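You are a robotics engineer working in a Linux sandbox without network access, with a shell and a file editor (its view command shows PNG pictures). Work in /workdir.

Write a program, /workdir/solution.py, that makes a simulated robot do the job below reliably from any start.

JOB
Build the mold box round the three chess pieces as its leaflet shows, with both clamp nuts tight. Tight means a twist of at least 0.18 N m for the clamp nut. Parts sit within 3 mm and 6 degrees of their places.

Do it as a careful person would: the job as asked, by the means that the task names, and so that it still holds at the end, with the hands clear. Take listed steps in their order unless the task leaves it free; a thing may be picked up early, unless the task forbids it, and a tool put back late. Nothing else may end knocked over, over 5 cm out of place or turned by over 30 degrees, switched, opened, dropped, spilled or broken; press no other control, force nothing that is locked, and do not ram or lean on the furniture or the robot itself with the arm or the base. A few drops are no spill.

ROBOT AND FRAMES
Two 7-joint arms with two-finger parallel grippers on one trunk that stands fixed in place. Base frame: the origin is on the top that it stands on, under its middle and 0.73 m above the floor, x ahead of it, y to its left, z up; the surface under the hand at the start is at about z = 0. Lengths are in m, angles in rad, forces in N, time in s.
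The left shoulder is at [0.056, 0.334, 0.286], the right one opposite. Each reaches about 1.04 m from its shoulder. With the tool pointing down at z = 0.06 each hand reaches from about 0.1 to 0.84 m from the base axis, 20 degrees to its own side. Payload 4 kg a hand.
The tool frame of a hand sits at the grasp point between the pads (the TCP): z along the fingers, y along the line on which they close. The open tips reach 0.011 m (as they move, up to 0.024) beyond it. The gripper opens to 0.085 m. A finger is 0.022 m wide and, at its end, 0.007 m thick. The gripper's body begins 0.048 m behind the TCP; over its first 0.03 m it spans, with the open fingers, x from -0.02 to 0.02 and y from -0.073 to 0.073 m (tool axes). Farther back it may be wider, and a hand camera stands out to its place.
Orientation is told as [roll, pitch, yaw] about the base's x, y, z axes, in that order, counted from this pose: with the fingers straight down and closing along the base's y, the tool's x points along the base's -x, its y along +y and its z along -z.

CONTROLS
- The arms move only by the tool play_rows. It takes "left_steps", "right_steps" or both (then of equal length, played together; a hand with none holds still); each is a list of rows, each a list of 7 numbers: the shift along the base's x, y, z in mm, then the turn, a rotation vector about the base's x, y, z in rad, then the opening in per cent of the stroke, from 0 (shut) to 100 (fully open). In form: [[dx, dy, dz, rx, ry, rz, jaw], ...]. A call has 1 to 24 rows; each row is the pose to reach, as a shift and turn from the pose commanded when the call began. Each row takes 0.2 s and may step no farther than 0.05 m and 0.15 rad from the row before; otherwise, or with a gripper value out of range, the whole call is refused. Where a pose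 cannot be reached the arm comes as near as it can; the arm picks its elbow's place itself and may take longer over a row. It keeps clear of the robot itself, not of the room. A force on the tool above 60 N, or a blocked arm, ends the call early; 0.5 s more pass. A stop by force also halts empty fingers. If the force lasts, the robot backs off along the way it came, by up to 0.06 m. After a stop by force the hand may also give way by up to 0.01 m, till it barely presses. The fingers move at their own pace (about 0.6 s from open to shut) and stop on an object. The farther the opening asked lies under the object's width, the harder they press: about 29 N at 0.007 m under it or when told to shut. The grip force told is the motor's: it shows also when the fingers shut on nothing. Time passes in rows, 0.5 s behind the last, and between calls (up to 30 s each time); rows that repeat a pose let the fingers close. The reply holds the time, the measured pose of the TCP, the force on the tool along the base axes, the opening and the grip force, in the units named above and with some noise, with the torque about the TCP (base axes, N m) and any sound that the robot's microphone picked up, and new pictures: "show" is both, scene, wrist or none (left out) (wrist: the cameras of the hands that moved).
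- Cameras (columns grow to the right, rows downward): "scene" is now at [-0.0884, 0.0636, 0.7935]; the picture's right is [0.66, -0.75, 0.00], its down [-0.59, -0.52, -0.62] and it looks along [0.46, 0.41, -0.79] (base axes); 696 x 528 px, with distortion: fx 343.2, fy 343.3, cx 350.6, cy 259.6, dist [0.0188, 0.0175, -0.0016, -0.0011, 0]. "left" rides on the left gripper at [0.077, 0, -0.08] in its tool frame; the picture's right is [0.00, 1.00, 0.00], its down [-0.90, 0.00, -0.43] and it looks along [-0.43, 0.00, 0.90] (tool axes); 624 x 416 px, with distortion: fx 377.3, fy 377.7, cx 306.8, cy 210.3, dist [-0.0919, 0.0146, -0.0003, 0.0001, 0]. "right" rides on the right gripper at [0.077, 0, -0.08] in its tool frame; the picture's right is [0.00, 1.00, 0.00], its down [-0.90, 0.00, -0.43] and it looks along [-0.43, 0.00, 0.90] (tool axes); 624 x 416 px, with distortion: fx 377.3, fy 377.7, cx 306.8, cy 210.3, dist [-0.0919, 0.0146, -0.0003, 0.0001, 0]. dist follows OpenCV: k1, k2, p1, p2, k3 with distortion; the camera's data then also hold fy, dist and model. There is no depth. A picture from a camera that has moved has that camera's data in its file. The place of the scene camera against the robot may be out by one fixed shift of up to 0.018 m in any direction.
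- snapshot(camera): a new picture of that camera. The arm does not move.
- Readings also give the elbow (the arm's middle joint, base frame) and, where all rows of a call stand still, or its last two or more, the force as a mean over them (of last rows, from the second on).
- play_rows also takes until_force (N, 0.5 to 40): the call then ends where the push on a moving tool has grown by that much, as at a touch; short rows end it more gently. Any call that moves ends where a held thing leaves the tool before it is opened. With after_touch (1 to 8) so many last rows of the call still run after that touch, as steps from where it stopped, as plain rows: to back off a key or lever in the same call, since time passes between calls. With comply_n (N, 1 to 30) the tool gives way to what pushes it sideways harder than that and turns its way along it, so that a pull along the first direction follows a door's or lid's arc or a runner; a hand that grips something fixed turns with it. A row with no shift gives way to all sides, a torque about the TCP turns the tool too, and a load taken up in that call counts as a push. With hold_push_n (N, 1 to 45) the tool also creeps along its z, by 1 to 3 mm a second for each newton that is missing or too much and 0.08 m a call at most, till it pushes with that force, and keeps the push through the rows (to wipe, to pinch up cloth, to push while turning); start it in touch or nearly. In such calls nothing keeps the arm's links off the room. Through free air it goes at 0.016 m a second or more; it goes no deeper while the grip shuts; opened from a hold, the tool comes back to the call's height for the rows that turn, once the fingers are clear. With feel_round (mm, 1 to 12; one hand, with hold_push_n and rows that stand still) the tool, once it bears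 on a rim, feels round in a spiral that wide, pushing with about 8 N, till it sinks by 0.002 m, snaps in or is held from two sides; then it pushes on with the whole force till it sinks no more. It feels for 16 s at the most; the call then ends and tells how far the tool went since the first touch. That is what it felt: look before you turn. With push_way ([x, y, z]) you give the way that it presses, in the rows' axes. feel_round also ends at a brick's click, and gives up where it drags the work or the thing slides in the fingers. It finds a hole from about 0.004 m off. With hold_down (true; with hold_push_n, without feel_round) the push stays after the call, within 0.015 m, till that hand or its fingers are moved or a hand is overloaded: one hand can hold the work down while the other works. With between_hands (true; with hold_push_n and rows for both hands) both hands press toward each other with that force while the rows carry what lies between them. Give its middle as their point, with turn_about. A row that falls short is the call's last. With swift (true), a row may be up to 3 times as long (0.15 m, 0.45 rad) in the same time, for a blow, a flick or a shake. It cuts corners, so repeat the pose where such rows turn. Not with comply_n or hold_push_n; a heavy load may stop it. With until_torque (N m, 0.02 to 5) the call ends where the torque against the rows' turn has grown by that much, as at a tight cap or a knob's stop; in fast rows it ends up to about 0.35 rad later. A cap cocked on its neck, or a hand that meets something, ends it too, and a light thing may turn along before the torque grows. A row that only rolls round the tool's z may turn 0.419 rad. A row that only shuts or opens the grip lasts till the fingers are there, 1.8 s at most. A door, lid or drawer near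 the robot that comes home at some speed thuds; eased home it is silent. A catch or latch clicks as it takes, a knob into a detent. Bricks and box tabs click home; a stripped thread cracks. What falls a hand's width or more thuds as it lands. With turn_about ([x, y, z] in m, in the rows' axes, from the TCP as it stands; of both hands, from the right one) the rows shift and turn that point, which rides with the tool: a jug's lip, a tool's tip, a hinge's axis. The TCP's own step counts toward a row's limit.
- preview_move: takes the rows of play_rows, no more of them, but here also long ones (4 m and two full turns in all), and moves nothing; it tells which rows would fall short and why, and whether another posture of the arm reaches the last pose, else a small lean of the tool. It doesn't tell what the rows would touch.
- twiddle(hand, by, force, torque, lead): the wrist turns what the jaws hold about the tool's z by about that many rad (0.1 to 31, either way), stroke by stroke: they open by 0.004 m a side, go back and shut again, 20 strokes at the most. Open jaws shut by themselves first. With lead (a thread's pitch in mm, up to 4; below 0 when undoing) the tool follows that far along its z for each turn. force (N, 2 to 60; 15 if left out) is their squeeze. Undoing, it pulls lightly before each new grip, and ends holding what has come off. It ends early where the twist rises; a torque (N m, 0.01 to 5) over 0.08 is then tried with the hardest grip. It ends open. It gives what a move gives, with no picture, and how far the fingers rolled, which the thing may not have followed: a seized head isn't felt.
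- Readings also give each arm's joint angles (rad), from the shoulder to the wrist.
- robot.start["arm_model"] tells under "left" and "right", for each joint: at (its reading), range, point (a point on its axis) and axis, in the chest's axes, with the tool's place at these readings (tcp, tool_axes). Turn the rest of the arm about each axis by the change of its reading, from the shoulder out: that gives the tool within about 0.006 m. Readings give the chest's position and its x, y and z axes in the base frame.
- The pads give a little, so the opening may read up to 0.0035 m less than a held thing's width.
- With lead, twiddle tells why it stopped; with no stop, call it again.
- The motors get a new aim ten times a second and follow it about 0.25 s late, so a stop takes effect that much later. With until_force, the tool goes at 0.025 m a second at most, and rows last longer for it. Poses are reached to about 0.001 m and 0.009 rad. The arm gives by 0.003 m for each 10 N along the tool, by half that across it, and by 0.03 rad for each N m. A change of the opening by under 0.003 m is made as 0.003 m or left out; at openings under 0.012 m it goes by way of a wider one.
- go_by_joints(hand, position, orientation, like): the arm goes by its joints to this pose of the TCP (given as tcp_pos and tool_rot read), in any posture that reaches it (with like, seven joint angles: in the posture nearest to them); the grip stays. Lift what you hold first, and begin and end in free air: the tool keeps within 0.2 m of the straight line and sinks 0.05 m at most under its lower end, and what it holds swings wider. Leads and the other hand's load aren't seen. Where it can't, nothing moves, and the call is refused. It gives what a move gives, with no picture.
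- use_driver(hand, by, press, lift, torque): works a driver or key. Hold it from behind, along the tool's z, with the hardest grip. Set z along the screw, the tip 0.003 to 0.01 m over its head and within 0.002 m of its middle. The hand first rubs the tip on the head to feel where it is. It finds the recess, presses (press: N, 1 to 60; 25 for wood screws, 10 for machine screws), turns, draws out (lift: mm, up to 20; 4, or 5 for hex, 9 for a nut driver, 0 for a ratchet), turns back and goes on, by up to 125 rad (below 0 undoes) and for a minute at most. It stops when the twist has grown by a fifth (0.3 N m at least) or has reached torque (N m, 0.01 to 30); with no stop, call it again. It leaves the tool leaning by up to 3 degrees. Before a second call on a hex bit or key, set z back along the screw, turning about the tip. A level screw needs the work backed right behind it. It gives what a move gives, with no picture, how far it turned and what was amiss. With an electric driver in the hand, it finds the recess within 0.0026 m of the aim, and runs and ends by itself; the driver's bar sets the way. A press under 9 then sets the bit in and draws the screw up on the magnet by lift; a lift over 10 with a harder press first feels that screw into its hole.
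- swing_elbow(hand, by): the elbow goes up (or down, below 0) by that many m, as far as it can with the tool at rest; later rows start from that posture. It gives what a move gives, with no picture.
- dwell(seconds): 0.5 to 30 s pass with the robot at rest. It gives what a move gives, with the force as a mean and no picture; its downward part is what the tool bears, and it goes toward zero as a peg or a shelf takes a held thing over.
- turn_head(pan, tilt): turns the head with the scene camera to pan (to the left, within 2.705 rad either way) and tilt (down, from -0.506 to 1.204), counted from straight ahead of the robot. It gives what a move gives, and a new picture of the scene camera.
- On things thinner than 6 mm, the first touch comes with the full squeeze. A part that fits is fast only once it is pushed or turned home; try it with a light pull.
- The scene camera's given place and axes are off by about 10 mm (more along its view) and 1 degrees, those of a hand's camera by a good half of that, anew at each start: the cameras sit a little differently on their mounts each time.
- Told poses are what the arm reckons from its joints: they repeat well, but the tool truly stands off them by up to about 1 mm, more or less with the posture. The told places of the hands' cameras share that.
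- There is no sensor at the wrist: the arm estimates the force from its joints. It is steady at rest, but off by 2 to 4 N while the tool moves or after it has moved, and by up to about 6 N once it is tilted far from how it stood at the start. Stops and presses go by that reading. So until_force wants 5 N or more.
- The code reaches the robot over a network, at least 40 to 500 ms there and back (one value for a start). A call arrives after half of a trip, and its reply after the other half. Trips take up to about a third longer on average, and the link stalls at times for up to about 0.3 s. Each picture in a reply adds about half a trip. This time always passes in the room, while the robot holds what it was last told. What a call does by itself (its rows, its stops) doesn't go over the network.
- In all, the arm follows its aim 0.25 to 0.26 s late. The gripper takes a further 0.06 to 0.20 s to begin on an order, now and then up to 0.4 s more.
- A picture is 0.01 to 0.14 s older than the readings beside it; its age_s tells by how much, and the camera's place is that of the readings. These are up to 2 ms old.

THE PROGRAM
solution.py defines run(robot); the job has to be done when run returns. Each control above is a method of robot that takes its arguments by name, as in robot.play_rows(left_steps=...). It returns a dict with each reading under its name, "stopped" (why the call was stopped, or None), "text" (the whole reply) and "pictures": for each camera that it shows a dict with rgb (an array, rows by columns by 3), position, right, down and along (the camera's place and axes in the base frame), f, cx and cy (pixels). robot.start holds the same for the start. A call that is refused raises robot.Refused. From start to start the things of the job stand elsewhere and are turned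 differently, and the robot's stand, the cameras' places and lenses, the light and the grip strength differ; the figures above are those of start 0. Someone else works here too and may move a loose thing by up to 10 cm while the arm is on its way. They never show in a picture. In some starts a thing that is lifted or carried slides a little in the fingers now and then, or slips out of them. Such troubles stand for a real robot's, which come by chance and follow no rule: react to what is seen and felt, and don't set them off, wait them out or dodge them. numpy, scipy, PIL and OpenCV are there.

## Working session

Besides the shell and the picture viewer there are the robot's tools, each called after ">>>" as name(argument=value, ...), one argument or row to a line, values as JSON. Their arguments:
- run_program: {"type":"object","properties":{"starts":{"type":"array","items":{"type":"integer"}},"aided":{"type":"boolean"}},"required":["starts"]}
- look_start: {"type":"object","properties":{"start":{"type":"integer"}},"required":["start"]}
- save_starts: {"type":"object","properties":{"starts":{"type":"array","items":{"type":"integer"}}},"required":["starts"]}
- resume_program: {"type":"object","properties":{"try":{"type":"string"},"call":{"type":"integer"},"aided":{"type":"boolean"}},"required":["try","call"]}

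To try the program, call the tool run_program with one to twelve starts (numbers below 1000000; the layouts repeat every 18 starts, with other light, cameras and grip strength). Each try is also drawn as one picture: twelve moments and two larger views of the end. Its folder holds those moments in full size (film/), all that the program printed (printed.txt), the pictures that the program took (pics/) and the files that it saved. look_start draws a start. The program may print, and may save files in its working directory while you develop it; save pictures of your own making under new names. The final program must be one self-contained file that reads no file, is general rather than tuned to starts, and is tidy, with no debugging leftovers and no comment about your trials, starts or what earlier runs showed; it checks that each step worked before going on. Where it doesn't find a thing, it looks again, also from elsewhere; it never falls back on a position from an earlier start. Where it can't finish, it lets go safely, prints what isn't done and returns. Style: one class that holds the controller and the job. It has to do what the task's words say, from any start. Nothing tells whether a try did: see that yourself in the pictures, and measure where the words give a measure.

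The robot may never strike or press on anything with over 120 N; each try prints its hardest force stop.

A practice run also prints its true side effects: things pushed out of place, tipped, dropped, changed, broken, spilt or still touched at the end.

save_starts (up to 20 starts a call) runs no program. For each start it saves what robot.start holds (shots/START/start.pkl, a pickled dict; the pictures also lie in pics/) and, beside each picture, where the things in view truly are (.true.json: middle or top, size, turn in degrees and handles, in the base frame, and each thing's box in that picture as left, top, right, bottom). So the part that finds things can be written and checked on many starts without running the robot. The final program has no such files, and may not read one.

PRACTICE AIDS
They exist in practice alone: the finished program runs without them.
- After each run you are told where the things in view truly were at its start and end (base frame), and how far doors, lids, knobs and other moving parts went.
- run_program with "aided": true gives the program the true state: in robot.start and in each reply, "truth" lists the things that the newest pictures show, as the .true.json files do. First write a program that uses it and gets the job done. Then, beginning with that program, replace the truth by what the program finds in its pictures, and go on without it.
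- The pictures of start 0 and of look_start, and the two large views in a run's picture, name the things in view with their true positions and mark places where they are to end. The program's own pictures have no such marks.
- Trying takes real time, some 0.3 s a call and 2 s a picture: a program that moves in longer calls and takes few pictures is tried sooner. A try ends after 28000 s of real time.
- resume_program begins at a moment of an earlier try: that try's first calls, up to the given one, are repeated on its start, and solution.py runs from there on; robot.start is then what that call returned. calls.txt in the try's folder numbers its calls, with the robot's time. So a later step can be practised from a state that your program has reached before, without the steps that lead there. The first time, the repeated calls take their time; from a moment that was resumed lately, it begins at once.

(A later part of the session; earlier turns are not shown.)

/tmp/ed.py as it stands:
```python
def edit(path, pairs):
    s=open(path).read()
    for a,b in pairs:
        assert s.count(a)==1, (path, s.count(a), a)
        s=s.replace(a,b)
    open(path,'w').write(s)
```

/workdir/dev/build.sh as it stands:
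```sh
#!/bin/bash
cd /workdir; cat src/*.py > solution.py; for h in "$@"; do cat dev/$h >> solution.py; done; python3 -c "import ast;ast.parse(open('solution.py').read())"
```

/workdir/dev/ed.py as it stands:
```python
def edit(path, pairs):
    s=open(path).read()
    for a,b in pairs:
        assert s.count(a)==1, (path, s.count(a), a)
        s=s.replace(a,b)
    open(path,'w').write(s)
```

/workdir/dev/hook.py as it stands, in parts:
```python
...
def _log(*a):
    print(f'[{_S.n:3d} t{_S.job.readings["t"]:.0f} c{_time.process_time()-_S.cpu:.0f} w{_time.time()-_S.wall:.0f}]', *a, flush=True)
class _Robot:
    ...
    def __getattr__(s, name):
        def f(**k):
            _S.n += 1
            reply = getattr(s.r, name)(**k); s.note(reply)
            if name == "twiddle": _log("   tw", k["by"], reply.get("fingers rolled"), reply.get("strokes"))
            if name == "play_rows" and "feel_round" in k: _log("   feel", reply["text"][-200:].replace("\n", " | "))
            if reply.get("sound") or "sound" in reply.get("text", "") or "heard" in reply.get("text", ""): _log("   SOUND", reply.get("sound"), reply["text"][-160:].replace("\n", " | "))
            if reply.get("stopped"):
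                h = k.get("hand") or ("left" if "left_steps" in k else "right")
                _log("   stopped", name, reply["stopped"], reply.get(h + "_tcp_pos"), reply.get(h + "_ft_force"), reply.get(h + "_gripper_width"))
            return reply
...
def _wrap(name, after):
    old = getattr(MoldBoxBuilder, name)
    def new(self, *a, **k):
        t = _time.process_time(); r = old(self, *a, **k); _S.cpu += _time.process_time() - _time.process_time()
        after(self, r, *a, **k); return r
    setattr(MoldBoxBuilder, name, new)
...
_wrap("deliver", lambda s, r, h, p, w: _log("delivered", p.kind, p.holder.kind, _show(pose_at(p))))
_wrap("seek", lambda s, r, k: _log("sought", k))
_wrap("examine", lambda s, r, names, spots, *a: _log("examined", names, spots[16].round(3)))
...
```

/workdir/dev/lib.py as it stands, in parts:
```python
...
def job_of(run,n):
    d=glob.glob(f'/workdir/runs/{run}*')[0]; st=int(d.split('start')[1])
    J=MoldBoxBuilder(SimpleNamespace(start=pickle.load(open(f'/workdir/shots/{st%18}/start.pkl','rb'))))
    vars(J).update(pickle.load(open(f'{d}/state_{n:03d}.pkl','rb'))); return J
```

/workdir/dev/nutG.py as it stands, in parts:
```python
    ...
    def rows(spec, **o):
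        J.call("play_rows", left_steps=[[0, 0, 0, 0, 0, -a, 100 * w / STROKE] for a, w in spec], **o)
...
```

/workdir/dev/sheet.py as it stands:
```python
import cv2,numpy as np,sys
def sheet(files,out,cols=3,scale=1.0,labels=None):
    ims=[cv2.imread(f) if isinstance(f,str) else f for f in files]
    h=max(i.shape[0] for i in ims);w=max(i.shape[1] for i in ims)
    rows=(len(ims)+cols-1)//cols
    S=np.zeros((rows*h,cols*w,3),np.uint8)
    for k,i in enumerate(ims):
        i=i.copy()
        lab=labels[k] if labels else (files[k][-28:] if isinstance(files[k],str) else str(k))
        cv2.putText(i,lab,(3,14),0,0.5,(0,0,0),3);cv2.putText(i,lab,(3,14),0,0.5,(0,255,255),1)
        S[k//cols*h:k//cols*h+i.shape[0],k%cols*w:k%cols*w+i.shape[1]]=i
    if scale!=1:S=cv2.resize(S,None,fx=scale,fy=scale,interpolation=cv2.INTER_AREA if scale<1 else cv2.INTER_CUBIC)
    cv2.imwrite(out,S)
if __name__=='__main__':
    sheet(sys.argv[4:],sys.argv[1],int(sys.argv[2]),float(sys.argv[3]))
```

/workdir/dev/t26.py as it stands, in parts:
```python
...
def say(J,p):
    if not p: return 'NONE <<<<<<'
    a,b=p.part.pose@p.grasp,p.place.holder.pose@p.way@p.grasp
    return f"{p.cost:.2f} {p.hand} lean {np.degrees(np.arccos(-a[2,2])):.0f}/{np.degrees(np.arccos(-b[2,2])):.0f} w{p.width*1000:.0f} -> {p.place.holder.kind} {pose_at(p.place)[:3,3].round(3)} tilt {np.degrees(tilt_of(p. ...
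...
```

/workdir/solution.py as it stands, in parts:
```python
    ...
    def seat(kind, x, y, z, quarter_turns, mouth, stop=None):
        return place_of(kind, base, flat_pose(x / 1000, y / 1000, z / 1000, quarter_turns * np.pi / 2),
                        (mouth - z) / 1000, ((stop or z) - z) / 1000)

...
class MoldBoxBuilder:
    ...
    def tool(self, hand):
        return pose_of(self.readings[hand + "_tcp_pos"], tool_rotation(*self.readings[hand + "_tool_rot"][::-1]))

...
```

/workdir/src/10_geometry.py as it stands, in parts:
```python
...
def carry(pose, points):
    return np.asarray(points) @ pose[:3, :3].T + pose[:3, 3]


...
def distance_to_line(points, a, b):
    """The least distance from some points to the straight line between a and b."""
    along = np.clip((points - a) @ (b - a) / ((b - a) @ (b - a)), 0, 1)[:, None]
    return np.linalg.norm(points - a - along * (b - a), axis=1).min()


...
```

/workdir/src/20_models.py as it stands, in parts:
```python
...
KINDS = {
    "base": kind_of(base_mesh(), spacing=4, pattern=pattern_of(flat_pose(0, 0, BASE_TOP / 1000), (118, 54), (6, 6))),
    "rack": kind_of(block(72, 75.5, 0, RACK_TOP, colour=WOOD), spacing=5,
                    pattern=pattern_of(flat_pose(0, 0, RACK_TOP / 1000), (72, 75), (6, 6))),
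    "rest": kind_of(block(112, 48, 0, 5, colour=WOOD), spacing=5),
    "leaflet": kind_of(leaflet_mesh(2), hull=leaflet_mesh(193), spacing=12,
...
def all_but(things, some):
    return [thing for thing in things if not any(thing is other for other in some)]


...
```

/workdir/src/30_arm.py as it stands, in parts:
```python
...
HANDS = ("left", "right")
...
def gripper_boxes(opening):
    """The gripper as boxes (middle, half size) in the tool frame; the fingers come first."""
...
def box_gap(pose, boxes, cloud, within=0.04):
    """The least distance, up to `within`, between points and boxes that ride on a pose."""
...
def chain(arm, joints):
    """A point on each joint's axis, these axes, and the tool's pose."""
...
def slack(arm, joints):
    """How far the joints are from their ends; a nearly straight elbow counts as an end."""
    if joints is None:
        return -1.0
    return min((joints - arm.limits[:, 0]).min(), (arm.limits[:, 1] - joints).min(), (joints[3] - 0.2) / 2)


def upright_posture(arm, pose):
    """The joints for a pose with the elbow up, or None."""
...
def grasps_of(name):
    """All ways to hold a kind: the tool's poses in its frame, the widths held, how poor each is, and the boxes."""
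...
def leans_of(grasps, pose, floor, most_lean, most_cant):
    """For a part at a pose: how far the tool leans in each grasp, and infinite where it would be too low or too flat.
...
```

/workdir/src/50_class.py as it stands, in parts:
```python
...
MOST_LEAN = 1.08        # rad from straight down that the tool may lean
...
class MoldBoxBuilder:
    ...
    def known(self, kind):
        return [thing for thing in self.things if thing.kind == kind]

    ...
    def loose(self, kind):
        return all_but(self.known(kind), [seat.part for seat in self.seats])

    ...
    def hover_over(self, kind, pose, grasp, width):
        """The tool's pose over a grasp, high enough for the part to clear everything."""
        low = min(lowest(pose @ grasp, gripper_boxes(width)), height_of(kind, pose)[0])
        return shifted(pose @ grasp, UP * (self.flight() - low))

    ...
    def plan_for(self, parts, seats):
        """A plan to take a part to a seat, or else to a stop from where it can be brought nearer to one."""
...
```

```bash
cd /workdir/dev; cat > t38.py <<'EOF'
from lib import *
from t26 import say
J=job_of('017_start33',62)
for s in J.seats: s.threaded=s.kind=='nut'
b=J.known('bishop')[0]
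kind=KINDS['bishop']; grasps=grasps_of('bishop')
L=J.known('leaflet')[0]; lc=carry(L.pose,KINDS['leaflet'].cloud)
for hand in HANDS:
    other=[h for h in HANDS if h!=hand][0]
    costs=leans_of(grasps,b.pose,0,MOST_LEAN,0.7); rows=[]
    for k in np.flatnonzero(costs<np.inf):
        pose=b.pose@grasps.poses[k]
        j=upright_posture(J.arms[hand],pose); m=slack(J.arms[hand],j)
        if m<=0.03: continue
        hov=J.hover_over(kind,b.pose,grasps.poses[k],0.018)
        g=[min(box_gap(p,gripper_boxes(0.036),c) for p in (pose,hov))*1000 for c in (lc,J.trunk,J.parked[other],np.vstack([carry(t.pose,KINDS[t.kind].cloud) for t in all_but(J.things,[b,L])]))]
        e,w=chain(J.arms[hand],j)[0][[3,5]]
        f=distance_to_line(lc,e,w)*1000
        rows.append((min(min(g),f-62),np.round(g,0),round(f),round(m,2),np.round(pose[:3,2],2),np.round(pose[:3,0],2)))
    for r in sorted(rows,key=lambda r:-r[0])[:14]: print(hand,*r[1:])
print(say(J,J.plan_for([b],[J.seats[1]])))
J=job_of('017_start31',219)
for s in J.seats: s.threaded=s.kind=='nut'
for p in J.loose('post'): print(p.pose[:3,3], say(J,J.plan_for([p],[s for s in J.seats if s.kind=='post' and not s.part])))
EOF
python3 t38.py
```

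```text
left [ 4.  4.  8. 40.] 266 0.54 [ 0.17 -0.62 -0.77] [ 0.2  -0.74  0.64]
left [ 4.  4. 21. 40.] 266 0.08 [ 0.17 -0.62 -0.77] [-0.2   0.74 -0.64]
left [ 1. -1. 14. 40.] 240 0.71 [ 0.13 -0.48 -0.87] [-0.22  0.84 -0.5 ]
left [ 1. -1.  6. 40.] 261 0.57 [ 0.17 -0.62 -0.77] [ 0.2  -0.74  0.64]
left [ 1. -1. 16. 40.] 261 0.11 [ 0.17 -0.62 -0.77] [-0.2   0.74 -0.64]
left [ 3. -2.  3. 40.] 259 0.57 [ 0.17 -0.62 -0.77] [ 0.2  -0.74  0.64]
left [ 3. -2. 18. 40.] 259 0.09 [ 0.17 -0.62 -0.77] [-0.2   0.74 -0.64]
left [-0. -3.  4. 40.] 235 0.74 [ 0.13 -0.48 -0.87] [-0.22  0.84 -0.5 ]
left [-1. -4. 10. 40.] 233 0.73 [ 0.13 -0.48 -0.87] [-0.22  0.84 -0.5 ]
left [-4. 17. 40.  6.] 272 0.35 [-0.   -0.87 -0.5 ] [ 0.   -0.5   0.87]
left [-4. 16. 37.  9.] 272 0.36 [-0.   -0.87 -0.5 ] [ 0.   -0.5   0.87]
left [ 7. -4. 23. 40.] 280 0.44 [ 0.2  -0.74 -0.64] [ 0.17 -0.62  0.77]
left [ 1. -1. -4. 40.] 240 0.71 [ 0.13 -0.48 -0.87] [ 0.22 -0.84  0.5 ]
left [-1. -5.  0. 40.] 206 0.15 [ 0.09 -0.33 -0.94] [-0.24  0.91 -0.34]
right [ 4.  4. 40. 40.] 266 0.04 [ 0.17 -0.62 -0.77] [-0.2   0.74 -0.64]
right [ 7. -4. 40. 40.] 280 0.14 [ 0.2  -0.74 -0.64] [-0.17  0.62 -0.77]
right [-6. 17. 40.  8.] 267 0.23 [-0.   -0.77 -0.64] [-0.    0.64 -0.77]
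right [ 3. -6. 40. 40.] 276 0.14 [ 0.2  -0.74 -0.64] [-0.17  0.62 -0.77]
right [-7. 14. 40. 23.] 253 0.11 [-0.   -0.64 -0.77] [-0.    0.77 -0.64]
right [-7. 11. 40.  5.] 260 0.21 [-0.   -0.77 -0.64] [-0.    0.64 -0.77]
right [-7. 14. 40.  8.] 264 0.21 [-0.   -0.77 -0.64] [-0.    0.64 -0.77]
right [-7. 12. 40. 27.] 249 0.08 [-0.   -0.64 -0.77] [-0.    0.77 -0.64]
right [-7.  9. 40. 20.] 246 0.08 [-0.   -0.64 -0.77] [-0.    0.77 -0.64]
right [ 8. -7. 40. 38.] 282 0.17 [ 0.2  -0.74 -0.64] [-0.17  0.62 -0.77]
right [ 23. -13.  40.  40.] 294 0.06 [ 0.38 -0.66 -0.64] [-0.32  0.56 -0.77]
right [ 20. -13.  40.  40.] 290 0.05 [ 0.38 -0.66 -0.64] [ 0.32 -0.56  0.77]
right [ 20. -13.  40.  40.] 290 0.06 [ 0.38 -0.66 -0.64] [-0.32  0.56 -0.77]
right [ 37. -14.  40.  40.] 325 0.07 [ 0.61 -0.61 -0.5 ] [ 0.35 -0.35  0.87]
3.72 left lean 40/40 w18 -> base [ 0.428 -0.07   0.011] tilt 0
[0.0456 0.2421 0.    ] 3.09 right lean 20/20 w20 -> table [0.304 0.124 0.   ] tilt 0
```

```bash
cd /workdir; cat > /tmp/e2.py <<'EOF'
exec(open('/workdir/dev/ed.py').read())
edit('/workdir/dev/hook.py',[
('''_wrap("seek",''','''_wrap("press_home", lambda s, r, h, seat: _log("pressed", s.tool(h)[2, 3].round(4), s.readings[h + "_ft_force"]))
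_wrap("tighten", lambda s, r, seat: _log("TIGHTEN", seat.pose[0, 3], r))
_wrap("crank", lambda s, r, h: _log("  crank"))
TIME_LIMIT = 2600
_wrap("seek",'''),
('''_log("   tw", k["by"], reply.get("fingers rolled"), reply.get("strokes"))''','''_log("   tw", round(k["by"], 2), k["torque"], reply.get("fingers rolled"), reply.get("strokes"), reply.get(k["hand"] + "_grip_force"))'''),
])
EOF
python3 /tmp/e2.py && dev/build.sh hook.py && python3 -c "
import solution" && python3 -m pyflakes solution.py 2>/dev/null | head
```

```text
(no output)
```

>>> run_program(
  starts=[36,37,38,39,40,41,43,44,49,51],
  aided=true,
)

```text
start 36: the program ran to its end; ended at 793 s after 288 calls; force stops 0; side effects: none; picture: runs/026_start36/film.png
truly, at the start (base frame, m): mold base middle [0.365, 0.438, 0.049], turned -92.0 degrees; resin rook middle [0.317, 0.218, 0.025], turned -173.0 degrees; resin bishop middle [0.204, 0.129, 0.028], turned -50.0 degrees; resin pawn middle [0.454, 0.291, 0.022], turned -94.0 degrees; corner post middle [0.21, 0.559, 0.035], turned 72.0 degrees; corner post middle [0.118, 0.194, 0.035], turned -22.0 degrees; corner post middle [0.568, 0.152, 0.035], turned -161.0 degrees; corner post middle [0.343, 0.267, 0.035], turned 174.0 degrees; long wall middle [0.375, 0.725, 0.035], turned 0.0 degrees; long wall middle [0.375, 0.645, 0.035], turned 0.0 degrees; short wall middle [0.375, 0.685, 0.035], turned 0.0 degrees; short wall middle [0.375, 0.605, 0.035], turned 0.0 degrees; top frame middle [0.224, 0.354, 0.016], turned -85.0 degrees; clamp nut middle [0.348, 0.78, 0.007], turned 126.0 degrees; clamp nut middle [0.137, 0.569, 0.007], turned 85.0 degrees; small thumb nut middle [0.322, -0.202, 0.084], turned -90.0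 degrees
truly, at the end (base frame, m): mold base middle [0.365, 0.438, 0.049], turned -92.0 degrees; resin rook middle [0.367, 0.478, 0.036], turned -159.0 degrees; resin bishop middle [0.365, 0.435, 0.039], turned -37.0 degrees; resin pawn middle [0.364, 0.399, 0.033], turned -111.0 degrees; corner post middle [0.398, 0.369, 0.043], turned 88.0 degrees; corner post middle [0.326, 0.372, 0.043], turned -2.0 degrees; corner post middle [0.403, 0.505, 0.043], turned 178.0 degrees; corner post middle [0.3, 0.508, 0.025], turned -90.0 degrees; long wall middle [0.375, 0.645, 0.035], turned 0.0 degrees; short wall middle [0.367, 0.506, 0.047], turned -2.0 degrees; short wall middle [0.375, 0.605, 0.035], turned 0.0 degrees; top frame middle [0.224, 0.354, 0.016], turned -85.0 degrees; white insert carton middle [0.005, -0.715, 0.01], turned 4.0 degrees; brown flat box left front ear middle [0.171, -0.688, 0.002], turned to -0.0 degrees (shut 90.0, open 0.0)
truly, parts that move: brown flat box right front ear turns from 90 (shut) to 0 (open) degrees: -0 at the start, -0 to -0 on the way, -0 at the end; brown flat box right side turns from 90 (shut) to 0 (open) degrees: 0 at the start, 0 to 0 on the way, 0 at the end; brown flat box inner wall turns from 90 (shut) to 0 (open) degrees: -0 at the start, -0 to -0 on the way, -0 at the end; brown flat box front wall turns from 90 (shut) to 0 (open) degrees: -0 at the start, -0 to -0 on the way, -0 at the end; brown flat box left front ear turns from 90 (shut) to 0 (open) degrees: -0 at the start, -0 to -0 on the way, -0 at the end; brown flat box wall top turns from 90 (shut) to 0 (open) degrees: -0 at the start, -0 to -0 on the way, -0 at the end
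                                                                                                                                                                                                                                                                                                                                                                                                                                                                                                                                                                                                                                                                                                                                                                                                                                                                                                                                                                                                                                                                                                                                                                                                                                                                                                                                                                                                                                                                                                                                                                                                                                                                                                                                                                                                                                                                                                                                                                                                                                                                                                                                                                                                                                                                                                                                                                                                                                                                                                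                                                                                                end

start 37: the program ran to its end; ended at 1010 s after 403 calls; force stops 0; side effects: none; picture: runs/026_start37/film.png
truly, at the start (base frame, m): mold base middle [0.37, 0.43, 0.049], turned -90.0 degrees; resin rook middle [0.275, 0.191, 0.025], turned -145.0 degrees; resin bishop middle [0.268, 0.287, 0.028], turned 178.0 degrees; resin pawn middle [0.582, 0.168, 0.022], turned 27.0 degrees; corner post middle [0.101, 0.225, 0.035], turned 89.0 degrees; corner post middle [0.22, 0.238, 0.035], turned -94.0 degrees; corner post middle [0.411, 0.182, 0.035], turned 76.0 degrees; corner post middle [0.454, 0.501, 0.035], turned -99.0 degrees; long wall middle [0.375, 0.725, 0.035], turned 0.0 degrees; long wall middle [0.375, 0.645, 0.035], turned 0.0 degrees; short wall middle [0.375, 0.685, 0.035], turned 0.0 degrees; short wall middle [0.375, 0.605, 0.035], turned 0.0 degrees; top frame middle [0.232, 0.446, 0.016], turned -90.0 degrees; clamp nut middle [0.146, 0.541, 0.007], turned -25.0 degrees; clamp nut middle [0.144, 0.358, 0.007], turned -180.0 degrees; small thumb nut middle [0.321, -0.202, 0.084], turned -90.0 degrees
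truly, at the end (base frame, m): mold base middle [0.37, 0.43, 0.049], turned -90.0 degrees; resin rook middle [0.37, 0.469, 0.036], turned -40.0 degrees; resin bishop middle [0.371, 0.428, 0.039], turned -91.0 degrees; resin pawn middle [0.37, 0.39, 0.033], turned 42.0 degrees; corner post middle [0.335, 0.498, 0.043], turned -90.0 degrees; corner post middle [0.334, 0.362, 0.043], turned 0.0 degrees; corner post middle [0.406, 0.362, 0.043], turned 89.0 degrees; corner post middle [0.407, 0.498, 0.043], turned 180.0 degrees; long wall middle [0.375, 0.645, 0.035], turned 0.0 degrees; short wall middle [0.375, 0.605, 0.035], turned 0.0 degrees; top frame middle [0.232, 0.446, 0.016], turned -90.0 degrees; clamp nut middle [0.144, 0.358, 0.007], turned -180.0 degrees; white insert carton middle [0.005, -0.715, 0.01], turned 4.0 degrees; brown flat box left front ear middle [0.171, -0.688, 0.002], turned to -0.0 degrees (shut 90.0, open 0.0)
truly, parts that move: brown flat box right front ear turns from 90 (shut) to 0 (open) degrees: -0 at the start, -0 to -0 on the way, -0 at the end; brown flat box left front ear turns from 90 (shut) to 0 (open) degrees: -0 at the start, -0 to -0 on the way, -0 at the end; brown flat box right side turns from 90 (shut) to 0 (open) degrees: 0 at the start, 0 to 0 on the way, 0 at the end; brown flat box front wall turns from 90 (shut) to 0 (open) degrees: -0 at the start, -0 to -0 on the way, -0 at the end; brown flat box right back ear turns from 90 (shut) to 0 (open) degrees: 0 at the start, 0 to 0 on the way, 0 at the end; brown flat box back wall turns from 90 (shut) to 0 (open) degrees: -0 at the start, -0 to -0 on the way, -0 at the end; brown flat box left lid wing turns from 90 (shut) to 0 (open) degrees: 0 at the start, 0 to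 0 on the way, 0 at the end; brown flat box left back ear turns from 90 (shut) to 0 (open) degrees: 0 at the start, 0 to 0 on the way, 0 at the end
                                                                                                                                                                                                                                                                                                                                                                                                                                                                                                                                                                                                                                                                                                                                                                                                                                                                                                                                                                                                                                                                                                                                                                                                                                                                                                                                                                                                                                                                                                                                                                                                                                                                                                                                                                                                                                                                                                                                                                                                                                                                                                                                                                                                                                                                                                                                            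                                                                                                                                                                                                                                                    end

start 38: the program ran to its end; ended at 1682 s after 596 calls; force stops 0; side effects: none; picture: runs/026_start38/film.png
truly, at the start (base frame, m): mold base middle [0.386, 0.055, 0.049], turned -85.0 degrees; resin rook middle [0.113, -0.13, 0.025], turned -29.0 degrees; resin bishop middle [0.081, 0.051, 0.028], turned -127.0 degrees; resin pawn middle [0.208, -0.18, 0.022], turned 164.0 degrees; corner post middle [0.414, -0.15, 0.035], turned -19.0 degrees; corner post middle [0.273, -0.048, 0.035], turned 110.0 degrees; corner post middle [0.139, 0.163, 0.035], turned 119.0 degrees; corner post middle [0.592, -0.175, 0.035], turned -37.0 degrees; long wall middle [0.375, 0.425, 0.035], turned 0.0 degrees; long wall middle [0.375, 0.345, 0.035], turned 0.0 degrees; short wall middle [0.375, 0.385, 0.035], turned 0.0 degrees; short wall middle [0.375, 0.305, 0.035], turned 0.0 degrees; top frame middle [0.23, 0.13, 0.016], turned -90.0 degrees; clamp nut middle [0.212, 0.29, 0.007], turned -160.0 degrees; clamp nut middle [0.361, 0.221, 0.007], turned -129.0 degrees; leaflet middle [0.577, 0.104, 0.133], turned -86.0 degrees
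truly, at the end (base frame, m): mold base middle [0.391, 0.05, 0.049], turned -88.0 degrees; resin rook middle [0.39, 0.089, 0.036], turned 2.0 degrees; resin bishop middle [0.391, 0.048, 0.039], turned 132.0 degrees; resin pawn middle [0.393, 0.011, 0.033], turned 165.0 degrees; corner post middle [0.429, -0.017, 0.043], turned 92.0 degrees; corner post middle [0.357, -0.02, 0.043], turned 2.0 degrees; corner post middle [0.353, 0.117, 0.043], turned 2.0 degrees; corner post middle [0.425, 0.119, 0.043], turned -88.0 degrees; long wall middle [0.355, 0.048, 0.047], turned -88.0 degrees; long wall middle [0.427, 0.05, 0.047], turned -89.0 degrees; short wall middle [0.392, -0.018, 0.047], turned 2.0 degrees; short wall middle [0.39, 0.117, 0.047], turned 2.0 degrees; top frame middle [0.391, 0.049, 0.082], turned -88.0 degrees; clamp nut middle [0.394, -0.052, 0.093], turned -162.0 degrees; clamp nut middle [0.388, 0.152, 0.093], turned -168.0 degrees; small thumb nut middle [0.278, -0.53, 0.084], turned -90.0 degrees
                                                                                                                                                                                                                                                                                                                                                                                                                                                                                                                                                                                                                                                                                                                                                                                                                                                                                                                                                                                                                                                                                                                                                                                                                                                                                                                                                                                                                   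                                                                                                                                                                                                                                                                                                                                                                                                                                                                                                                                                                                                                                                                                                                                                                                                                                                                                                                                                                                                                                                                                                                                                                             end

start 39: the program ran to its end; ended at 1206 s after 472 calls; force stops 0; side effects: none; picture: runs/026_start39/film.png
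truly, at the start (base frame, m): mold base middle [0.32, 0.48, 0.049], turned -90.0 degrees; resin rook middle [0.391, 0.312, 0.025], turned -74.0 degrees; resin bishop middle [0.304, 0.273, 0.028], turned 173.0 degrees; resin pawn middle [0.413, 0.442, 0.022], turned 102.0 degrees; corner post middle [0.149, 0.317, 0.035], turned 170.0 degrees; corner post middle [0.216, 0.278, 0.035], turned -18.0 degrees; corner post middle [0.379, 0.2, 0.035], turned 121.0 degrees; corner post middle [0.209, 0.21, 0.035], turned -155.0 degrees; long wall middle [0.325, 0.775, 0.035], turned 0.0 degrees; long wall middle [0.325, 0.695, 0.035], turned 0.0 degrees; short wall middle [0.325, 0.735, 0.035], turned 0.0 degrees; short wall middle [0.325, 0.655, 0.035], turned 0.0 degrees; top frame middle [0.18, 0.48, 0.016], turned -90.0 degrees; clamp nut middle [0.075, 0.684, 0.007], turned -97.0 degrees; clamp nut middle [0.126, 0.689, 0.007], turned -17.0 degrees; small thumb nut middle [0.271, -0.152, 0.084], turned -90.0 degrees
truly, at the end (base frame, m): mold base middle [0.32, 0.48, 0.049], turned -90.0 degrees; resin rook middle [0.321, 0.52, 0.036], turned -45.0 degrees; resin bishop middle [0.304, 0.273, 0.028], turned 173.0 degrees; resin pawn middle [0.413, 0.442, 0.022], turned 102.0 degrees; corner post middle [0.149, 0.317, 0.035], turned 170.0 degrees; corner post middle [0.216, 0.278, 0.035], turned -18.0 degrees; corner post middle [0.379, 0.2, 0.035], turned 121.0 degrees; corner post middle [0.209, 0.21, 0.035], turned -155.0 degrees; top frame middle [0.18, 0.48, 0.016], turned -90.0 degrees; clamp nut middle [0.075, 0.684, 0.007], turned -97.0 degrees; clamp nut middle [0.126, 0.689, 0.007], turned -17.0 degrees; brown flat box left front ear middle [0.121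, -0.638, 0.002], turned to -0.0 degrees (shut 90.0, open 0.0); white insert carton middle [-0.045, -0.665, 0.01], turned 4.0 degrees; brown flat box inner wall middle [0.063, -0.75, 0.002], turned to -0.0 degrees (shut 90.0, open 0.0); brown flat box wall top middle [0.092, -0.75, 0.002], turned to -0.0 degrees (shut 90.0, open 0.0); brown flat box front wall middle [0.121, -0.75, 0.002], turned to -0.0 degrees (shut 90.0, open 0.0)
truly, parts that move: brown flat box left front ear turns from 90 (shut) to 0 (open) degrees: -0 at the start, -0 to -0 on the way, -0 at the end; brown flat box front wall turns from 90 (shut) to 0 (open) degrees: -0 at the start, -0 to -0 on the way, -0 at the end; brown flat box inner wall turns from 90 (shut) to 0 (open) degrees: -0 at the start, -0 to -0 on the way, -0 at the end; brown flat box wall top turns from 90 (shut) to 0 (open) degrees: -0 at the start, -0 to -0 on the way, -0 at the end
                                                                                                                                                                                                                                                                                                                                                                                                                                                                                                                                                                                                                                                                                                                                                                                                                                                                                                                                                                                                                                                                                                                                                                                                                                                                                                                                                                                                                                                                                                             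                                                                                                                                                                                                                                                                                                                                                                                                                                                                                                                                                                                                                                                                                                                                                                                                                                                                                                                                                                                                                                                                                   end

start 40: the program ran to its end; ended at 857 s after 359 calls; force stops 0; side effects: none; picture: runs/026_start40/film.png
truly, at the start (base frame, m): mold base middle [0.322, 0.574, 0.049], turned -78.0 degrees; resin rook middle [0.274, 0.333, 0.025], turned -89.0 degrees; resin bishop middle [0.42, 0.373, 0.028], turned -156.0 degrees; resin pawn middle [0.413, 0.275, 0.022], turned -173.0 degrees; corner post middle [0.129, 0.435, 0.035], turned 177.0 degrees; corner post middle [0.188, 0.348, 0.035], turned 1.0 degrees; corner post middle [0.349, 0.331, 0.035], turned 101.0 degrees; corner post middle [0.357, 0.399, 0.035], turned 46.0 degrees; long wall middle [0.325, 0.875, 0.035], turned 0.0 degrees; long wall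 middle [0.325, 0.795, 0.035], turned 0.0 degrees; short wall middle [0.325, 0.835, 0.035], turned 0.0 degrees; short wall middle [0.325, 0.755, 0.035], turned 0.0 degrees; top frame middle [0.18, 0.58, 0.016], turned -90.0 degrees; clamp nut middle [0.138, 0.822, 0.007], turned -147.0 degrees; clamp nut middle [0.091, 0.598, 0.007], turned 137.0 degrees; small thumb nut middle [0.271, -0.052, 0.084], turned -90.0 degrees
truly, at the end (base frame, m): mold base middle [0.323, 0.573, 0.049], turned -78.0 degrees; resin rook middle [0.315, 0.611, 0.036], turned -106.0 degrees; resin bishop middle [0.323, 0.571, 0.039], turned -175.0 degrees; resin pawn middle [0.331, 0.535, 0.033], turned -161.0 degrees; corner post middle [0.268, 0.491, 0.03], turned 31.0 degrees; corner post middle [0.248, 0.614, 0.028], turned -24.0 degrees; corner post middle [0.343, 0.647, 0.043], turned -168.0 degrees; corner post middle [0.372, 0.514, 0.043], turned 102.0 degrees; long wall middle [0.274, 0.565, 0.033], turned -90.0 degrees; long wall middle [0.358, 0.581, 0.047], turned -78.0 degrees; short wall middle [0.336, 0.507, 0.047], turned 12.0 degrees; short wall middle [0.308, 0.64, 0.047], turned 12.0 degrees; top frame middle [0.18, 0.58, 0.016], turned -90.0 degrees; clamp nut middle [0.138, 0.822, 0.007], turned -147.0 degrees; clamp nut middle [0.091, 0.598, 0.007], turned 137.0 degrees; brown flat box inner wall middle [0.063, -0.65, 0.002], turned to -0.0 degrees (shut 90.0, open 0.0)
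truly, parts that move: brown flat box inner wall turns from 90 (shut) to 0 (open) degrees: -0 at the start, -0 to -0 on the way, -0 at the end; brown flat box right front ear turns from 90 (shut) to 0 (open) degrees: -0 at the start, -0 to -0 on the way, -0 at the end; brown flat box wall top turns from 90 (shut) to 0 (open) degrees: -0 at the start, -0 to -0 on the way, -0 at the end; brown flat box front wall turns from 90 (shut) to 0 (open) degrees: -0 at the start, -0 to -0 on the way, -0 at the end
                                                                                                                                                                                                                                                                                                                                                                                                                                                                                                                                                                                                                                                                                                                                                                                                                                                                                                                                                                                                                                                                                                                                                                                                                                                                                                                                                                                                                                                                                                                                                                                                                                                                                                                                                                                                                                                                                                                                                                  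                                                                                                                                                                                                                                                                                                                                                                                                                                                                                                                                                                                                                              end

start 41: the program ran to its end; ended at 1400 s after 442 calls; force stops 0; side effects: none; picture: runs/026_start41/film.png
truly, at the start (base frame, m): mold base middle [0.373, 0.052, 0.049], turned -105.0 degrees; resin rook middle [0.437, -0.29, 0.025], turned 94.0 degrees; resin bishop middle [0.359, -0.188, 0.028], turned -122.0 degrees; resin pawn middle [0.232, -0.243, 0.022], turned -52.0 degrees; corner post middle [0.279, -0.209, 0.035], turned -24.0 degrees; corner post middle [0.259, -0.105, 0.035], turned 97.0 degrees; corner post middle [0.49, -0.201, 0.035], turned -134.0 degrees; corner post middle [0.251, -0.147, 0.035], turned 60.0 degrees; long wall middle [0.375, 0.325, 0.035], turned 0.0 degrees; long wall middle [0.375, 0.245, 0.035], turned 0.0 degrees; short wall middle [0.375, 0.285, 0.035], turned 0.0 degrees; short wall middle [0.375, 0.205, 0.035], turned 0.0 degrees; top frame middle [0.184, 0.054, 0.016], turned -97.0 degrees; clamp nut middle [0.213, 0.243, 0.007], turned 29.0 degrees; clamp nut middle [0.185, 0.326, 0.007], turned 1.0 degrees; leaflet middle [0.582, 0.063, 0.133], turned -94.0 degrees
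truly, at the end (base frame, m): mold base middle [0.372, 0.049, 0.049], turned -107.0 degrees; resin rook middle [0.383, 0.087, 0.036], turned 92.0 degrees; resin bishop middle [0.372, 0.048, 0.039], turned -79.0 degrees; resin pawn middle [0.361, 0.012, 0.033], turned -39.0 degrees; corner post middle [0.318, -0.005, 0.043], turned -17.0 degrees; corner post middle [0.386, -0.026, 0.043], turned 163.0 degrees; corner post middle [0.357, 0.125, 0.043], turned -108.0 degrees; corner post middle [0.426, 0.104, 0.043], turned 164.0 degrees; long wall middle [0.338, 0.06, 0.047], turned -107.0 degrees; long wall middle [0.406, 0.039, 0.047], turned -107.0 degrees; short wall middle [0.352, -0.015, 0.047], turned -17.0 degrees; short wall middle [0.392, 0.114, 0.047], turned -17.0 degrees; top frame middle [0.372, 0.049, 0.082], turned -107.0 degrees; clamp nut middle [0.343, -0.048, 0.093], turned -37.0 degrees; clamp nut middle [0.402, 0.147, 0.093], turned -76.0 degrees; small thumb nut middle [0.278, -0.63, 0.084], turned -90.0 degrees
                                                                                                                                                                                                                                                                                                                                                                                                                                                                                                                                                                                                                                                                                                                                                                                                                                                                                                                                                                                                                                                                                                                                                                                                                                                                                                                                                                                                  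                                                                                                                                                                                                                                                                                                                                                                                                                                                                                                                                                                                                                                                                                                                                                                                                                                                                                                                                                                                                                                                                                                                                                                                              end

start 43: the program ran to its end; ended at 1600 s after 552 calls; force stops 0; side effects: none; picture: runs/026_start43/film.png
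truly, at the start (base frame, m): mold base middle [0.378, 0.015, 0.049], turned -100.0 degrees; resin rook middle [0.155, -0.151, 0.025], turned 108.0 degrees; resin bishop middle [0.418, -0.313, 0.028], turned 27.0 degrees; resin pawn middle [0.356, -0.145, 0.022], turned 154.0 degrees; corner post middle [0.305, -0.14, 0.035], turned -131.0 degrees; corner post middle [0.195, -0.235, 0.035], turned -8.0 degrees; corner post middle [0.218, -0.114, 0.035], turned 91.0 degrees; corner post middle [0.282, -0.24, 0.035], turned 35.0 degrees; long wall middle [0.375, 0.325, 0.035], turned 0.0 degrees; long wall middle [0.375, 0.245, 0.035], turned 0.0 degrees; short wall middle [0.375, 0.285, 0.035], turned 0.0 degrees; short wall middle [0.375, 0.205, 0.035], turned 0.0 degrees; top frame middle [0.23, 0.03, 0.016], turned -90.0 degrees; clamp nut middle [0.106, -0.015, 0.007], turned -118.0 degrees; clamp nut middle [0.235, 0.293, 0.007], turned 151.0 degrees; leaflet middle [0.593, 0.002, 0.133], turned -88.0 degrees
truly, at the end (base frame, m): mold base middle [0.376, 0.016, 0.049], turned -101.0 degrees; resin rook middle [0.384, 0.053, 0.036], turned -173.0 degrees; resin bishop middle [0.376, 0.014, 0.039], turned 61.0 degrees; resin pawn middle [0.368, -0.022, 0.033], turned 112.0 degrees; corner post middle [0.327, -0.043, 0.043], turned -11.0 degrees; corner post middle [0.355, 0.09, 0.043], turned -102.0 degrees; corner post middle [0.398, -0.058, 0.043], turned 79.0 degrees; corner post middle [0.425, 0.075, 0.043], turned -101.0 degrees; long wall middle [0.341, 0.024, 0.047], turned -102.0 degrees; long wall middle [0.411, 0.008, 0.047], turned -102.0 degrees; short wall middle [0.39, 0.082, 0.047], turned -12.0 degrees; short wall middle [0.362, -0.051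, 0.047], turned -12.0 degrees; top frame middle [0.376, 0.016, 0.082], turned -102.0 degrees; clamp nut middle [0.356, -0.084, 0.093], turned 160.0 degrees; clamp nut middle [0.397, 0.116, 0.093], turned 113.0 degrees; small thumb nut middle [0.278, -0.63, 0.084], turned -90.0 degrees
                                                                                                                                                                                                                                                                                                                                                                                                                                                                                                                                                                                                                                                                                                                                                                                                                                                                                                                                                                                                                                                                                                                                                                                                                                                                                                                                                                                                                                                                                                                                                                                                                                                                                                                                                                                                                                                                                                                                                                                                                                                                                                                                                                                                 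                                                                                                                                                                                                                                                                                                                                                                                               end

start 44: the program ran to its end; ended at 3209 s after 1170 calls; force stops 3, the hardest at 73 N; side effects: none; picture: runs/026_start44/film.png
truly, at the start (base frame, m): mold base middle [0.388, 0.059, 0.049], turned -70.0 degrees; resin rook middle [0.256, -0.231, 0.025], turned -46.0 degrees; resin bishop middle [0.456, -0.114, 0.028], turned 176.0 degrees; resin pawn middle [0.322, -0.232, 0.022], turned -4.0 degrees; corner post middle [0.298, -0.166, 0.035], turned 30.0 degrees; corner post middle [0.205, -0.192, 0.035], turned 179.0 degrees; corner post middle [0.448, -0.182, 0.035], turned -169.0 degrees; corner post middle [0.394, -0.224, 0.035], turned -18.0 degrees; long wall middle [0.375, 0.325, 0.035], turned 0.0 degrees; long wall middle [0.375, 0.245, 0.035], turned 0.0 degrees; short wall middle [0.375, 0.285, 0.035], turned 0.0 degrees; short wall middle [0.375, 0.205, 0.035], turned 0.0 degrees; top frame middle [0.225, 0.011, 0.016], turned -92.0 degrees; clamp nut middle [0.255, 0.287, 0.007], turned 94.0 degrees; clamp nut middle [0.111, 0.079, 0.007], turned -131.0 degrees; leaflet middle [0.599, 0.051, 0.133], turned -88.0 degrees
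truly, at the end (base frame, m): mold base middle [0.389, 0.059, 0.049], turned -71.0 degrees; resin rook middle [0.382, 0.095, 0.039], turned -26.0 degrees; resin bishop middle [0.39, 0.058, 0.039], turned -149.0 degrees; resin pawn middle [0.401, 0.022, 0.033], turned -25.0 degrees; corner post middle [0.399, -0.215, 0.035], turned -29.0 degrees; corner post middle [0.377, -0.017, 0.043], turned 20.0 degrees; corner post middle [0.445, 0.007, 0.043], turned -160.0 degrees; corner post middle [0.399, 0.136, 0.043], turned -161.0 degrees; long wall middle [0.374, 0.325, 0.035], turned 0.0 degrees; long wall middle [0.457, 0.092, 0.011], turned -71.0 degrees; short wall middle [0.41, -0.005, 0.047], turned 19.0 degrees; short wall middle [0.354, 0.118, 0.038], turned -34.0 degrees; top frame middle [0.225, 0.011, 0.016], turned -92.0 degrees; clamp nut middle [0.255, 0.287, 0.007], turned 94.0 degrees; clamp nut middle [0.111, 0.079, 0.007], turned -131.0 degrees; small thumb nut middle [0.279, -0.63, 0.084], turned -90.0 degrees
                                                                                                                                                                                                                                                                                                                                                                                                                                                                                                                                                                                                                                                                                                                                                                                                                                                                                                                                                                                                                                                                                                                                                                                                                                                                                                                                                                                                         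                                                                                                                                                                                                                                                                                                                                                                                                                                                                                                                                                                                                                                                                                                                                                                                                                                                                                                                                                                                                                                                                                                                                                                                       end

start 49: the program ran to its end; ended at 723 s after 241 calls; force stops 0; side effects: none; picture: runs/026_start49/film.png
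truly, at the start (base frame, m): mold base middle [0.317, 0.357, 0.049], turned -83.0 degrees; resin rook middle [0.279, 0.147, 0.025], turned 0.0 degrees; resin bishop middle [0.216, 0.122, 0.028], turned -22.0 degrees; resin pawn middle [0.227, 0.062, 0.022], turned -154.0 degrees; corner post middle [0.092, 0.434, 0.035], turned -74.0 degrees; corner post middle [0.127, 0.131, 0.035], turned -110.0 degrees; corner post middle [0.342, 0.16, 0.035], turned -158.0 degrees; corner post middle [0.045, 0.243, 0.035], turned -178.0 degrees; long wall middle [0.325, 0.675, 0.035], turned 0.0 degrees; long wall middle [0.325, 0.595, 0.035], turned 0.0 degrees; short wall middle [0.325, 0.635, 0.035], turned 0.0 degrees; short wall middle [0.325, 0.555, 0.035], turned 0.0 degrees; top frame middle [0.18, 0.38, 0.016], turned -90.0 degrees; clamp nut middle [0.183, 0.57, 0.007], turned 106.0 degrees; clamp nut middle [0.174, 0.707, 0.007], turned 125.0 degrees; small thumb nut middle [0.271, -0.252, 0.084], turned -90.0 degrees
truly, at the end (base frame, m): mold base middle [0.317, 0.357, 0.049], turned -82.0 degrees; resin rook middle [0.312, 0.396, 0.036], turned 73.0 degrees; resin bishop middle [0.317, 0.356, 0.039], turned -60.0 degrees; resin pawn middle [0.322, 0.319, 0.033], turned 109.0 degrees; corner post middle [0.343, 0.43, 0.043], turned -172.0 degrees; corner post middle [0.29, 0.286, 0.043], turned 8.0 degrees; corner post middle [0.361, 0.295, 0.043], turned 98.0 degrees; corner post middle [0.045, 0.243, 0.035], turned -178.0 degrees; long wall middle [0.325, 0.595, 0.035], turned 0.0 degrees; short wall middle [0.325, 0.555, 0.035], turned 0.0 degrees; top frame middle [0.18, 0.38, 0.016], turned -90.0 degrees; clamp nut middle [0.183, 0.57, 0.007], turned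 106.0 degrees; brown flat box left front ear middle [0.12, -0.738, 0.002], turned to -0.0 degrees (shut 90.0, open 0.0)
truly, parts that move: brown flat box left front ear turns from 90 (shut) to 0 (open) degrees: -0 at the start, -0 to -0 on the way, -0 at the end
                                                                                                                                                                                                                                                                                                                                                                                                                                                                                                                                                                                                                                                                                                                                                                                                                                                                                                                                                                                                                                                                                                                                                                                                                                                                                                                                                                                                                                                                                                                                                                                                                                                                                                                                                                                                                                                                                                                                                                                                                                                                                                                                                                                                                   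                                                                                                                                                                                                                                                                                                                                                                             end

start 51: the program ran to its end; ended at 1444 s after 600 calls; force stops 0; side effects: none; picture: runs/026_start51/film.png
truly, at the start (base frame, m): mold base middle [0.43, -0.07, 0.049], turned 180.0 degrees; resin rook middle [0.296, 0.16, 0.025], turned -38.0 degrees; resin bishop middle [0.155, -0.286, 0.028], turned -101.0 degrees; resin pawn middle [0.234, 0.012, 0.022], turned -138.0 degrees; corner post middle [0.531, 0.174, 0.035], turned -96.0 degrees; corner post middle [0.137, -0.025, 0.035], turned 81.0 degrees; corner post middle [0.214, 0.071, 0.035], turned 89.0 degrees; corner post middle [0.218, -0.135, 0.035], turned 86.0 degrees; long wall middle [0.725, -0.075, 0.035], turned -90.0 degrees; long wall middle [0.645, -0.075, 0.035], turned -90.0 degrees; short wall middle [0.685, -0.075, 0.035], turned -90.0 degrees; short wall middle [0.605, -0.075, 0.035], turned -90.0 degrees; top frame middle [0.447, 0.07, 0.016], turned -179.0 degrees; clamp nut middle [0.632, 0.201, 0.007], turned -87.0 degrees; clamp nut middle [0.487, -0.16, 0.007], turned -112.0 degrees; leaflet middle [0.424, -0.295, 0.133], turned 179.0 degrees
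truly, at the end (base frame, m): mold base middle [0.43, -0.071, 0.049], turned -180.0 degrees; resin rook middle [0.47, -0.07, 0.036], turned -38.0 degrees; resin bishop middle [0.428, -0.071, 0.039], turned 5.0 degrees; resin pawn middle [0.408, -0.059, 0.025], turned -37.0 degrees; corner post middle [0.246, 0.066, 0.035], turned -120.0 degrees; corner post middle [0.498, -0.035, 0.043], turned -180.0 degrees; corner post middle [0.498, -0.106, 0.043], turned 90.0 degrees; corner post middle [0.531, 0.209, 0.035], turned 1.0 degrees; long wall middle [0.725, -0.075, 0.035], turned -90.0 degrees; long wall middle [0.645, -0.075, 0.035], turned -90.0 degrees; short wall middle [0.363, -0.059, 0.037], turned -38.0 degrees; short wall middle [0.498, -0.071, 0.047], turned -89.0 degrees; top frame middle [0.447, 0.07, 0.016], turned -179.0 degrees; clamp nut middle [0.632, 0.201, 0.007], turned -87.0 degrees; clamp nut middle [0.487, -0.16, 0.007], turned -112.0 degrees
                                                                                                                                                                                                                                                                                                                                                                                                                                                                                                                                                                                                                                                                                                                                                                                                                                                                                                                                                                                                                                                                                                                                                                                                                                                                                                                                                                                                                                                                       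                                                                                                                                                                                                                                                                                                                                                                                                                                                                                                                                                                                                                                                                                                                                                                                                                                                                                                                                                                                                                                                                                                                         end
```

```bash
cd /workdir; for d in runs/026_*; do echo "== $d"; grep -E "TROUBLE|Not done|built and|SOUND|TIGHTEN|is not in its" $d/printed.txt | cut -c1-170 | head -22; done
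```

```text
== runs/026_start36
[ 88 t259 c34 w257] TROUBLE RuntimeError('the bishop is not where it was')
a post is not in its seat
[247 t600 c108 w692] TROUBLE RuntimeError('there is no way to take the post')
[259 t651 c139 w772] TROUBLE RuntimeError('there is no way to take the post')
[272 t702 c172 w845] TROUBLE RuntimeError('there is no way to take the post')
[286 t755 c202 w913] TROUBLE RuntimeError('there is no way to take the post')
Not done: a post is not in place; a short wall is not in place; a long wall is not in place; a long wall is not in place; a frame is not in place; a nut is not in place; 
== runs/026_start37
[275 t684 c111 w726] TROUBLE RuntimeError('no short wall was found')
[317 t787 c115 w816] TROUBLE RuntimeError('no short wall was found')
[359 t896 c119 w897] TROUBLE RuntimeError('no short wall was found')
[401 t999 c123 w973] TROUBLE RuntimeError('no short wall was found')
Not done: a short wall is not in place; a short wall is not in place; a long wall is not in place; a long wall is not in place; a frame is not in place; a nut is not in p
== runs/026_start38
[215 t507 c48 w547] TROUBLE RuntimeError('the short wall slipped out of the fingers')
a post is not in its seat
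a post is not in its seat
[398 t893 c79 w993]    SOUND None 0, 0.0, 1.0]] | head pan, tilt: [0.175, 1.002] | heard: thud | stopped in row 11 (left hand): the held thing left the tool; the commande
[398 t896 c79 w993] TROUBLE RuntimeError('the long wall slipped out of the fingers')
[540 t1541 c118 w2220] TIGHTEN -0.102 True
[549 t1588 c120 w2311] TIGHTEN 0.102 True
[592 t1669 c124 w2477] TIGHTEN -0.102 True
The mold box is built and clamped.
== runs/026_start39
[287 t746 c68 w673] TROUBLE RuntimeError('there is no way to take the bishop')
[304 t797 c78 w725] TROUBLE RuntimeError('there is no way to take the bishop')
[324 t843 c90 w779] TROUBLE RuntimeError('there is no way to take the bishop')
[470 t1190 c115 w1064] TROUBLE RuntimeError('there is no way to take the bishop')
Not done: a bishop is not in place; a pawn is not in place; a post is not in place; a post is not in place; a post is not in place; a post is not in place; a short wall i
== runs/026_start40
[281 t678 c64 w781] TROUBLE RuntimeError('the long wall did not go all the way down')
a post is not in its seat
a post is not in its seat
[321 t767 c75 w866] TROUBLE RuntimeError('there is no way to take the post')
[333 t793 c79 w890] TROUBLE RuntimeError('there is no way to take the post')
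[345 t820 c82 w915] TROUBLE RuntimeError('there is no way to take the post')
[357 t846 c87 w937] TROUBLE RuntimeError('there is no way to take the post')
Not done: a post is not in place; a post is not in place; a long wall is not in place; a frame is not in place; a nut is not in place; a nut is not in place; the clamp nu
== runs/026_start41
a post is not in its seat
[420 t1300 c82 w1912] TIGHTEN -0.102 True
[429 t1346 c84 w2003] TIGHTEN 0.102 True
[438 t1384 c87 w2075] TIGHTEN -0.102 True
The mold box is built and clamped.
== runs/026_start43
[107 t280 c29 w262] TROUBLE RuntimeError('the rook is not where it was')
a post is not in its seat
[530 t1509 c122 w2079] TIGHTEN -0.102 True
[539 t1550 c125 w2168] TIGHTEN 0.102 True
[548 t1584 c127 w2225] TIGHTEN -0.102 True
The mold box is built and clamped.
== runs/026_start44
[ 70 t212 c29 w194] TROUBLE RuntimeError('the fingers did not close on the rook')
a post is not in its seat
[307 t736 c67 w805] TROUBLE RuntimeError('the long wall slipped out of the fingers')
a post is not in its seat
[367 t876 c80 w955] TROUBLE RuntimeError('the fingers did not get round the post')
a post is not in its seat
[398 t950 c710 w1652] TROUBLE RuntimeError('there is no way to take the post')
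[421 t1046 c720 w1722] TROUBLE RuntimeError('the fingers did not get round the post')
[435 t1076 c1352 w2378] TROUBLE RuntimeError('there is no way to take the post')
[453 t1153 c1360 w2435] TROUBLE RuntimeError('the fingers did not get round the post')
[465 t1180 c1965 w3062] TROUBLE RuntimeError('there is no way to take the post')
[486 t1266 c1974 w3127] TROUBLE RuntimeError('the left arm met something on its way')
[523 t1392 c2011 w3254] TROUBLE RuntimeError('the post is not where it was')
a post is not in its seat
a long wall is not in its seat
[559 t1485 c2018 w3328] TROUBLE RuntimeError('the fingers did not get round the post')
a post is not in its seat
a short wall is not in its seat
[791 t2112 c2061 w4133] TROUBLE RuntimeError('the post did not go into its place')
[832 t2227 c2065 w4354] TROUBLE RuntimeError('the post did not go into its place')
[872 t2341 c2068 w4581] TROUBLE RuntimeError('the post did not go into its place')
a rook is not in its seat
== runs/026_start49
[ 80 t277 c41 w270] TROUBLE RuntimeError('the fingers did not close on the rook')
[222 t663 c93 w696] TROUBLE RuntimeError('the right hand found no way')
[228 t680 c99 w715] TROUBLE RuntimeError('the right hand found no way')
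[234 t698 c104 w734] TROUBLE RuntimeError('the right hand found no way')
[240 t715 c110 w754] TROUBLE RuntimeError('the right hand found no way')
Not done: a post is not in place; a short wall is not in place; a short wall is not in place; a long wall is not in place; a long wall is not in place; a frame is not in 
== runs/026_start51
[107 t258 c28 w272] TROUBLE RuntimeError('the pawn slipped out of the fingers')
[119 t278 c38 w303] TROUBLE RuntimeError('there is no way to take the pawn')
a post is not in its seat
a post is not in its seat
[393 t896 c75 w1066] TROUBLE RuntimeError('the post did not go into its place')
a pawn is not in its seat
[423 t959 c93 w1142] TROUBLE RuntimeError('there is no way to take the pawn')
[434 t995 c107 w1182] TROUBLE RuntimeError('there is no way to take the pawn')
[454 t1063 c136 w1263] TROUBLE RuntimeError('there is no way to take the pawn')
[490 t1164 c146 w1354] TROUBLE RuntimeError('the fingers did not close on the pawn')
[512 t1213 c156 w1402] TROUBLE RuntimeError('the fingers did not close on the pawn')
[547 t1285 c175 w1484] TROUBLE RuntimeError('there is no way to take the pawn')
[564 t1329 c191 w1536] TROUBLE RuntimeError('there is no way to take the pawn')
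[581 t1374 c207 w1590] TROUBLE RuntimeError('there is no way to take the pawn')
[598 t1420 c223 w1645] TROUBLE RuntimeError('there is no way to take the pawn')
Not done: a pawn is not in place; a post is not in place; a post is not in place; a long wall is not in place; a long wall is not in place; a frame is not in place; a nut
```

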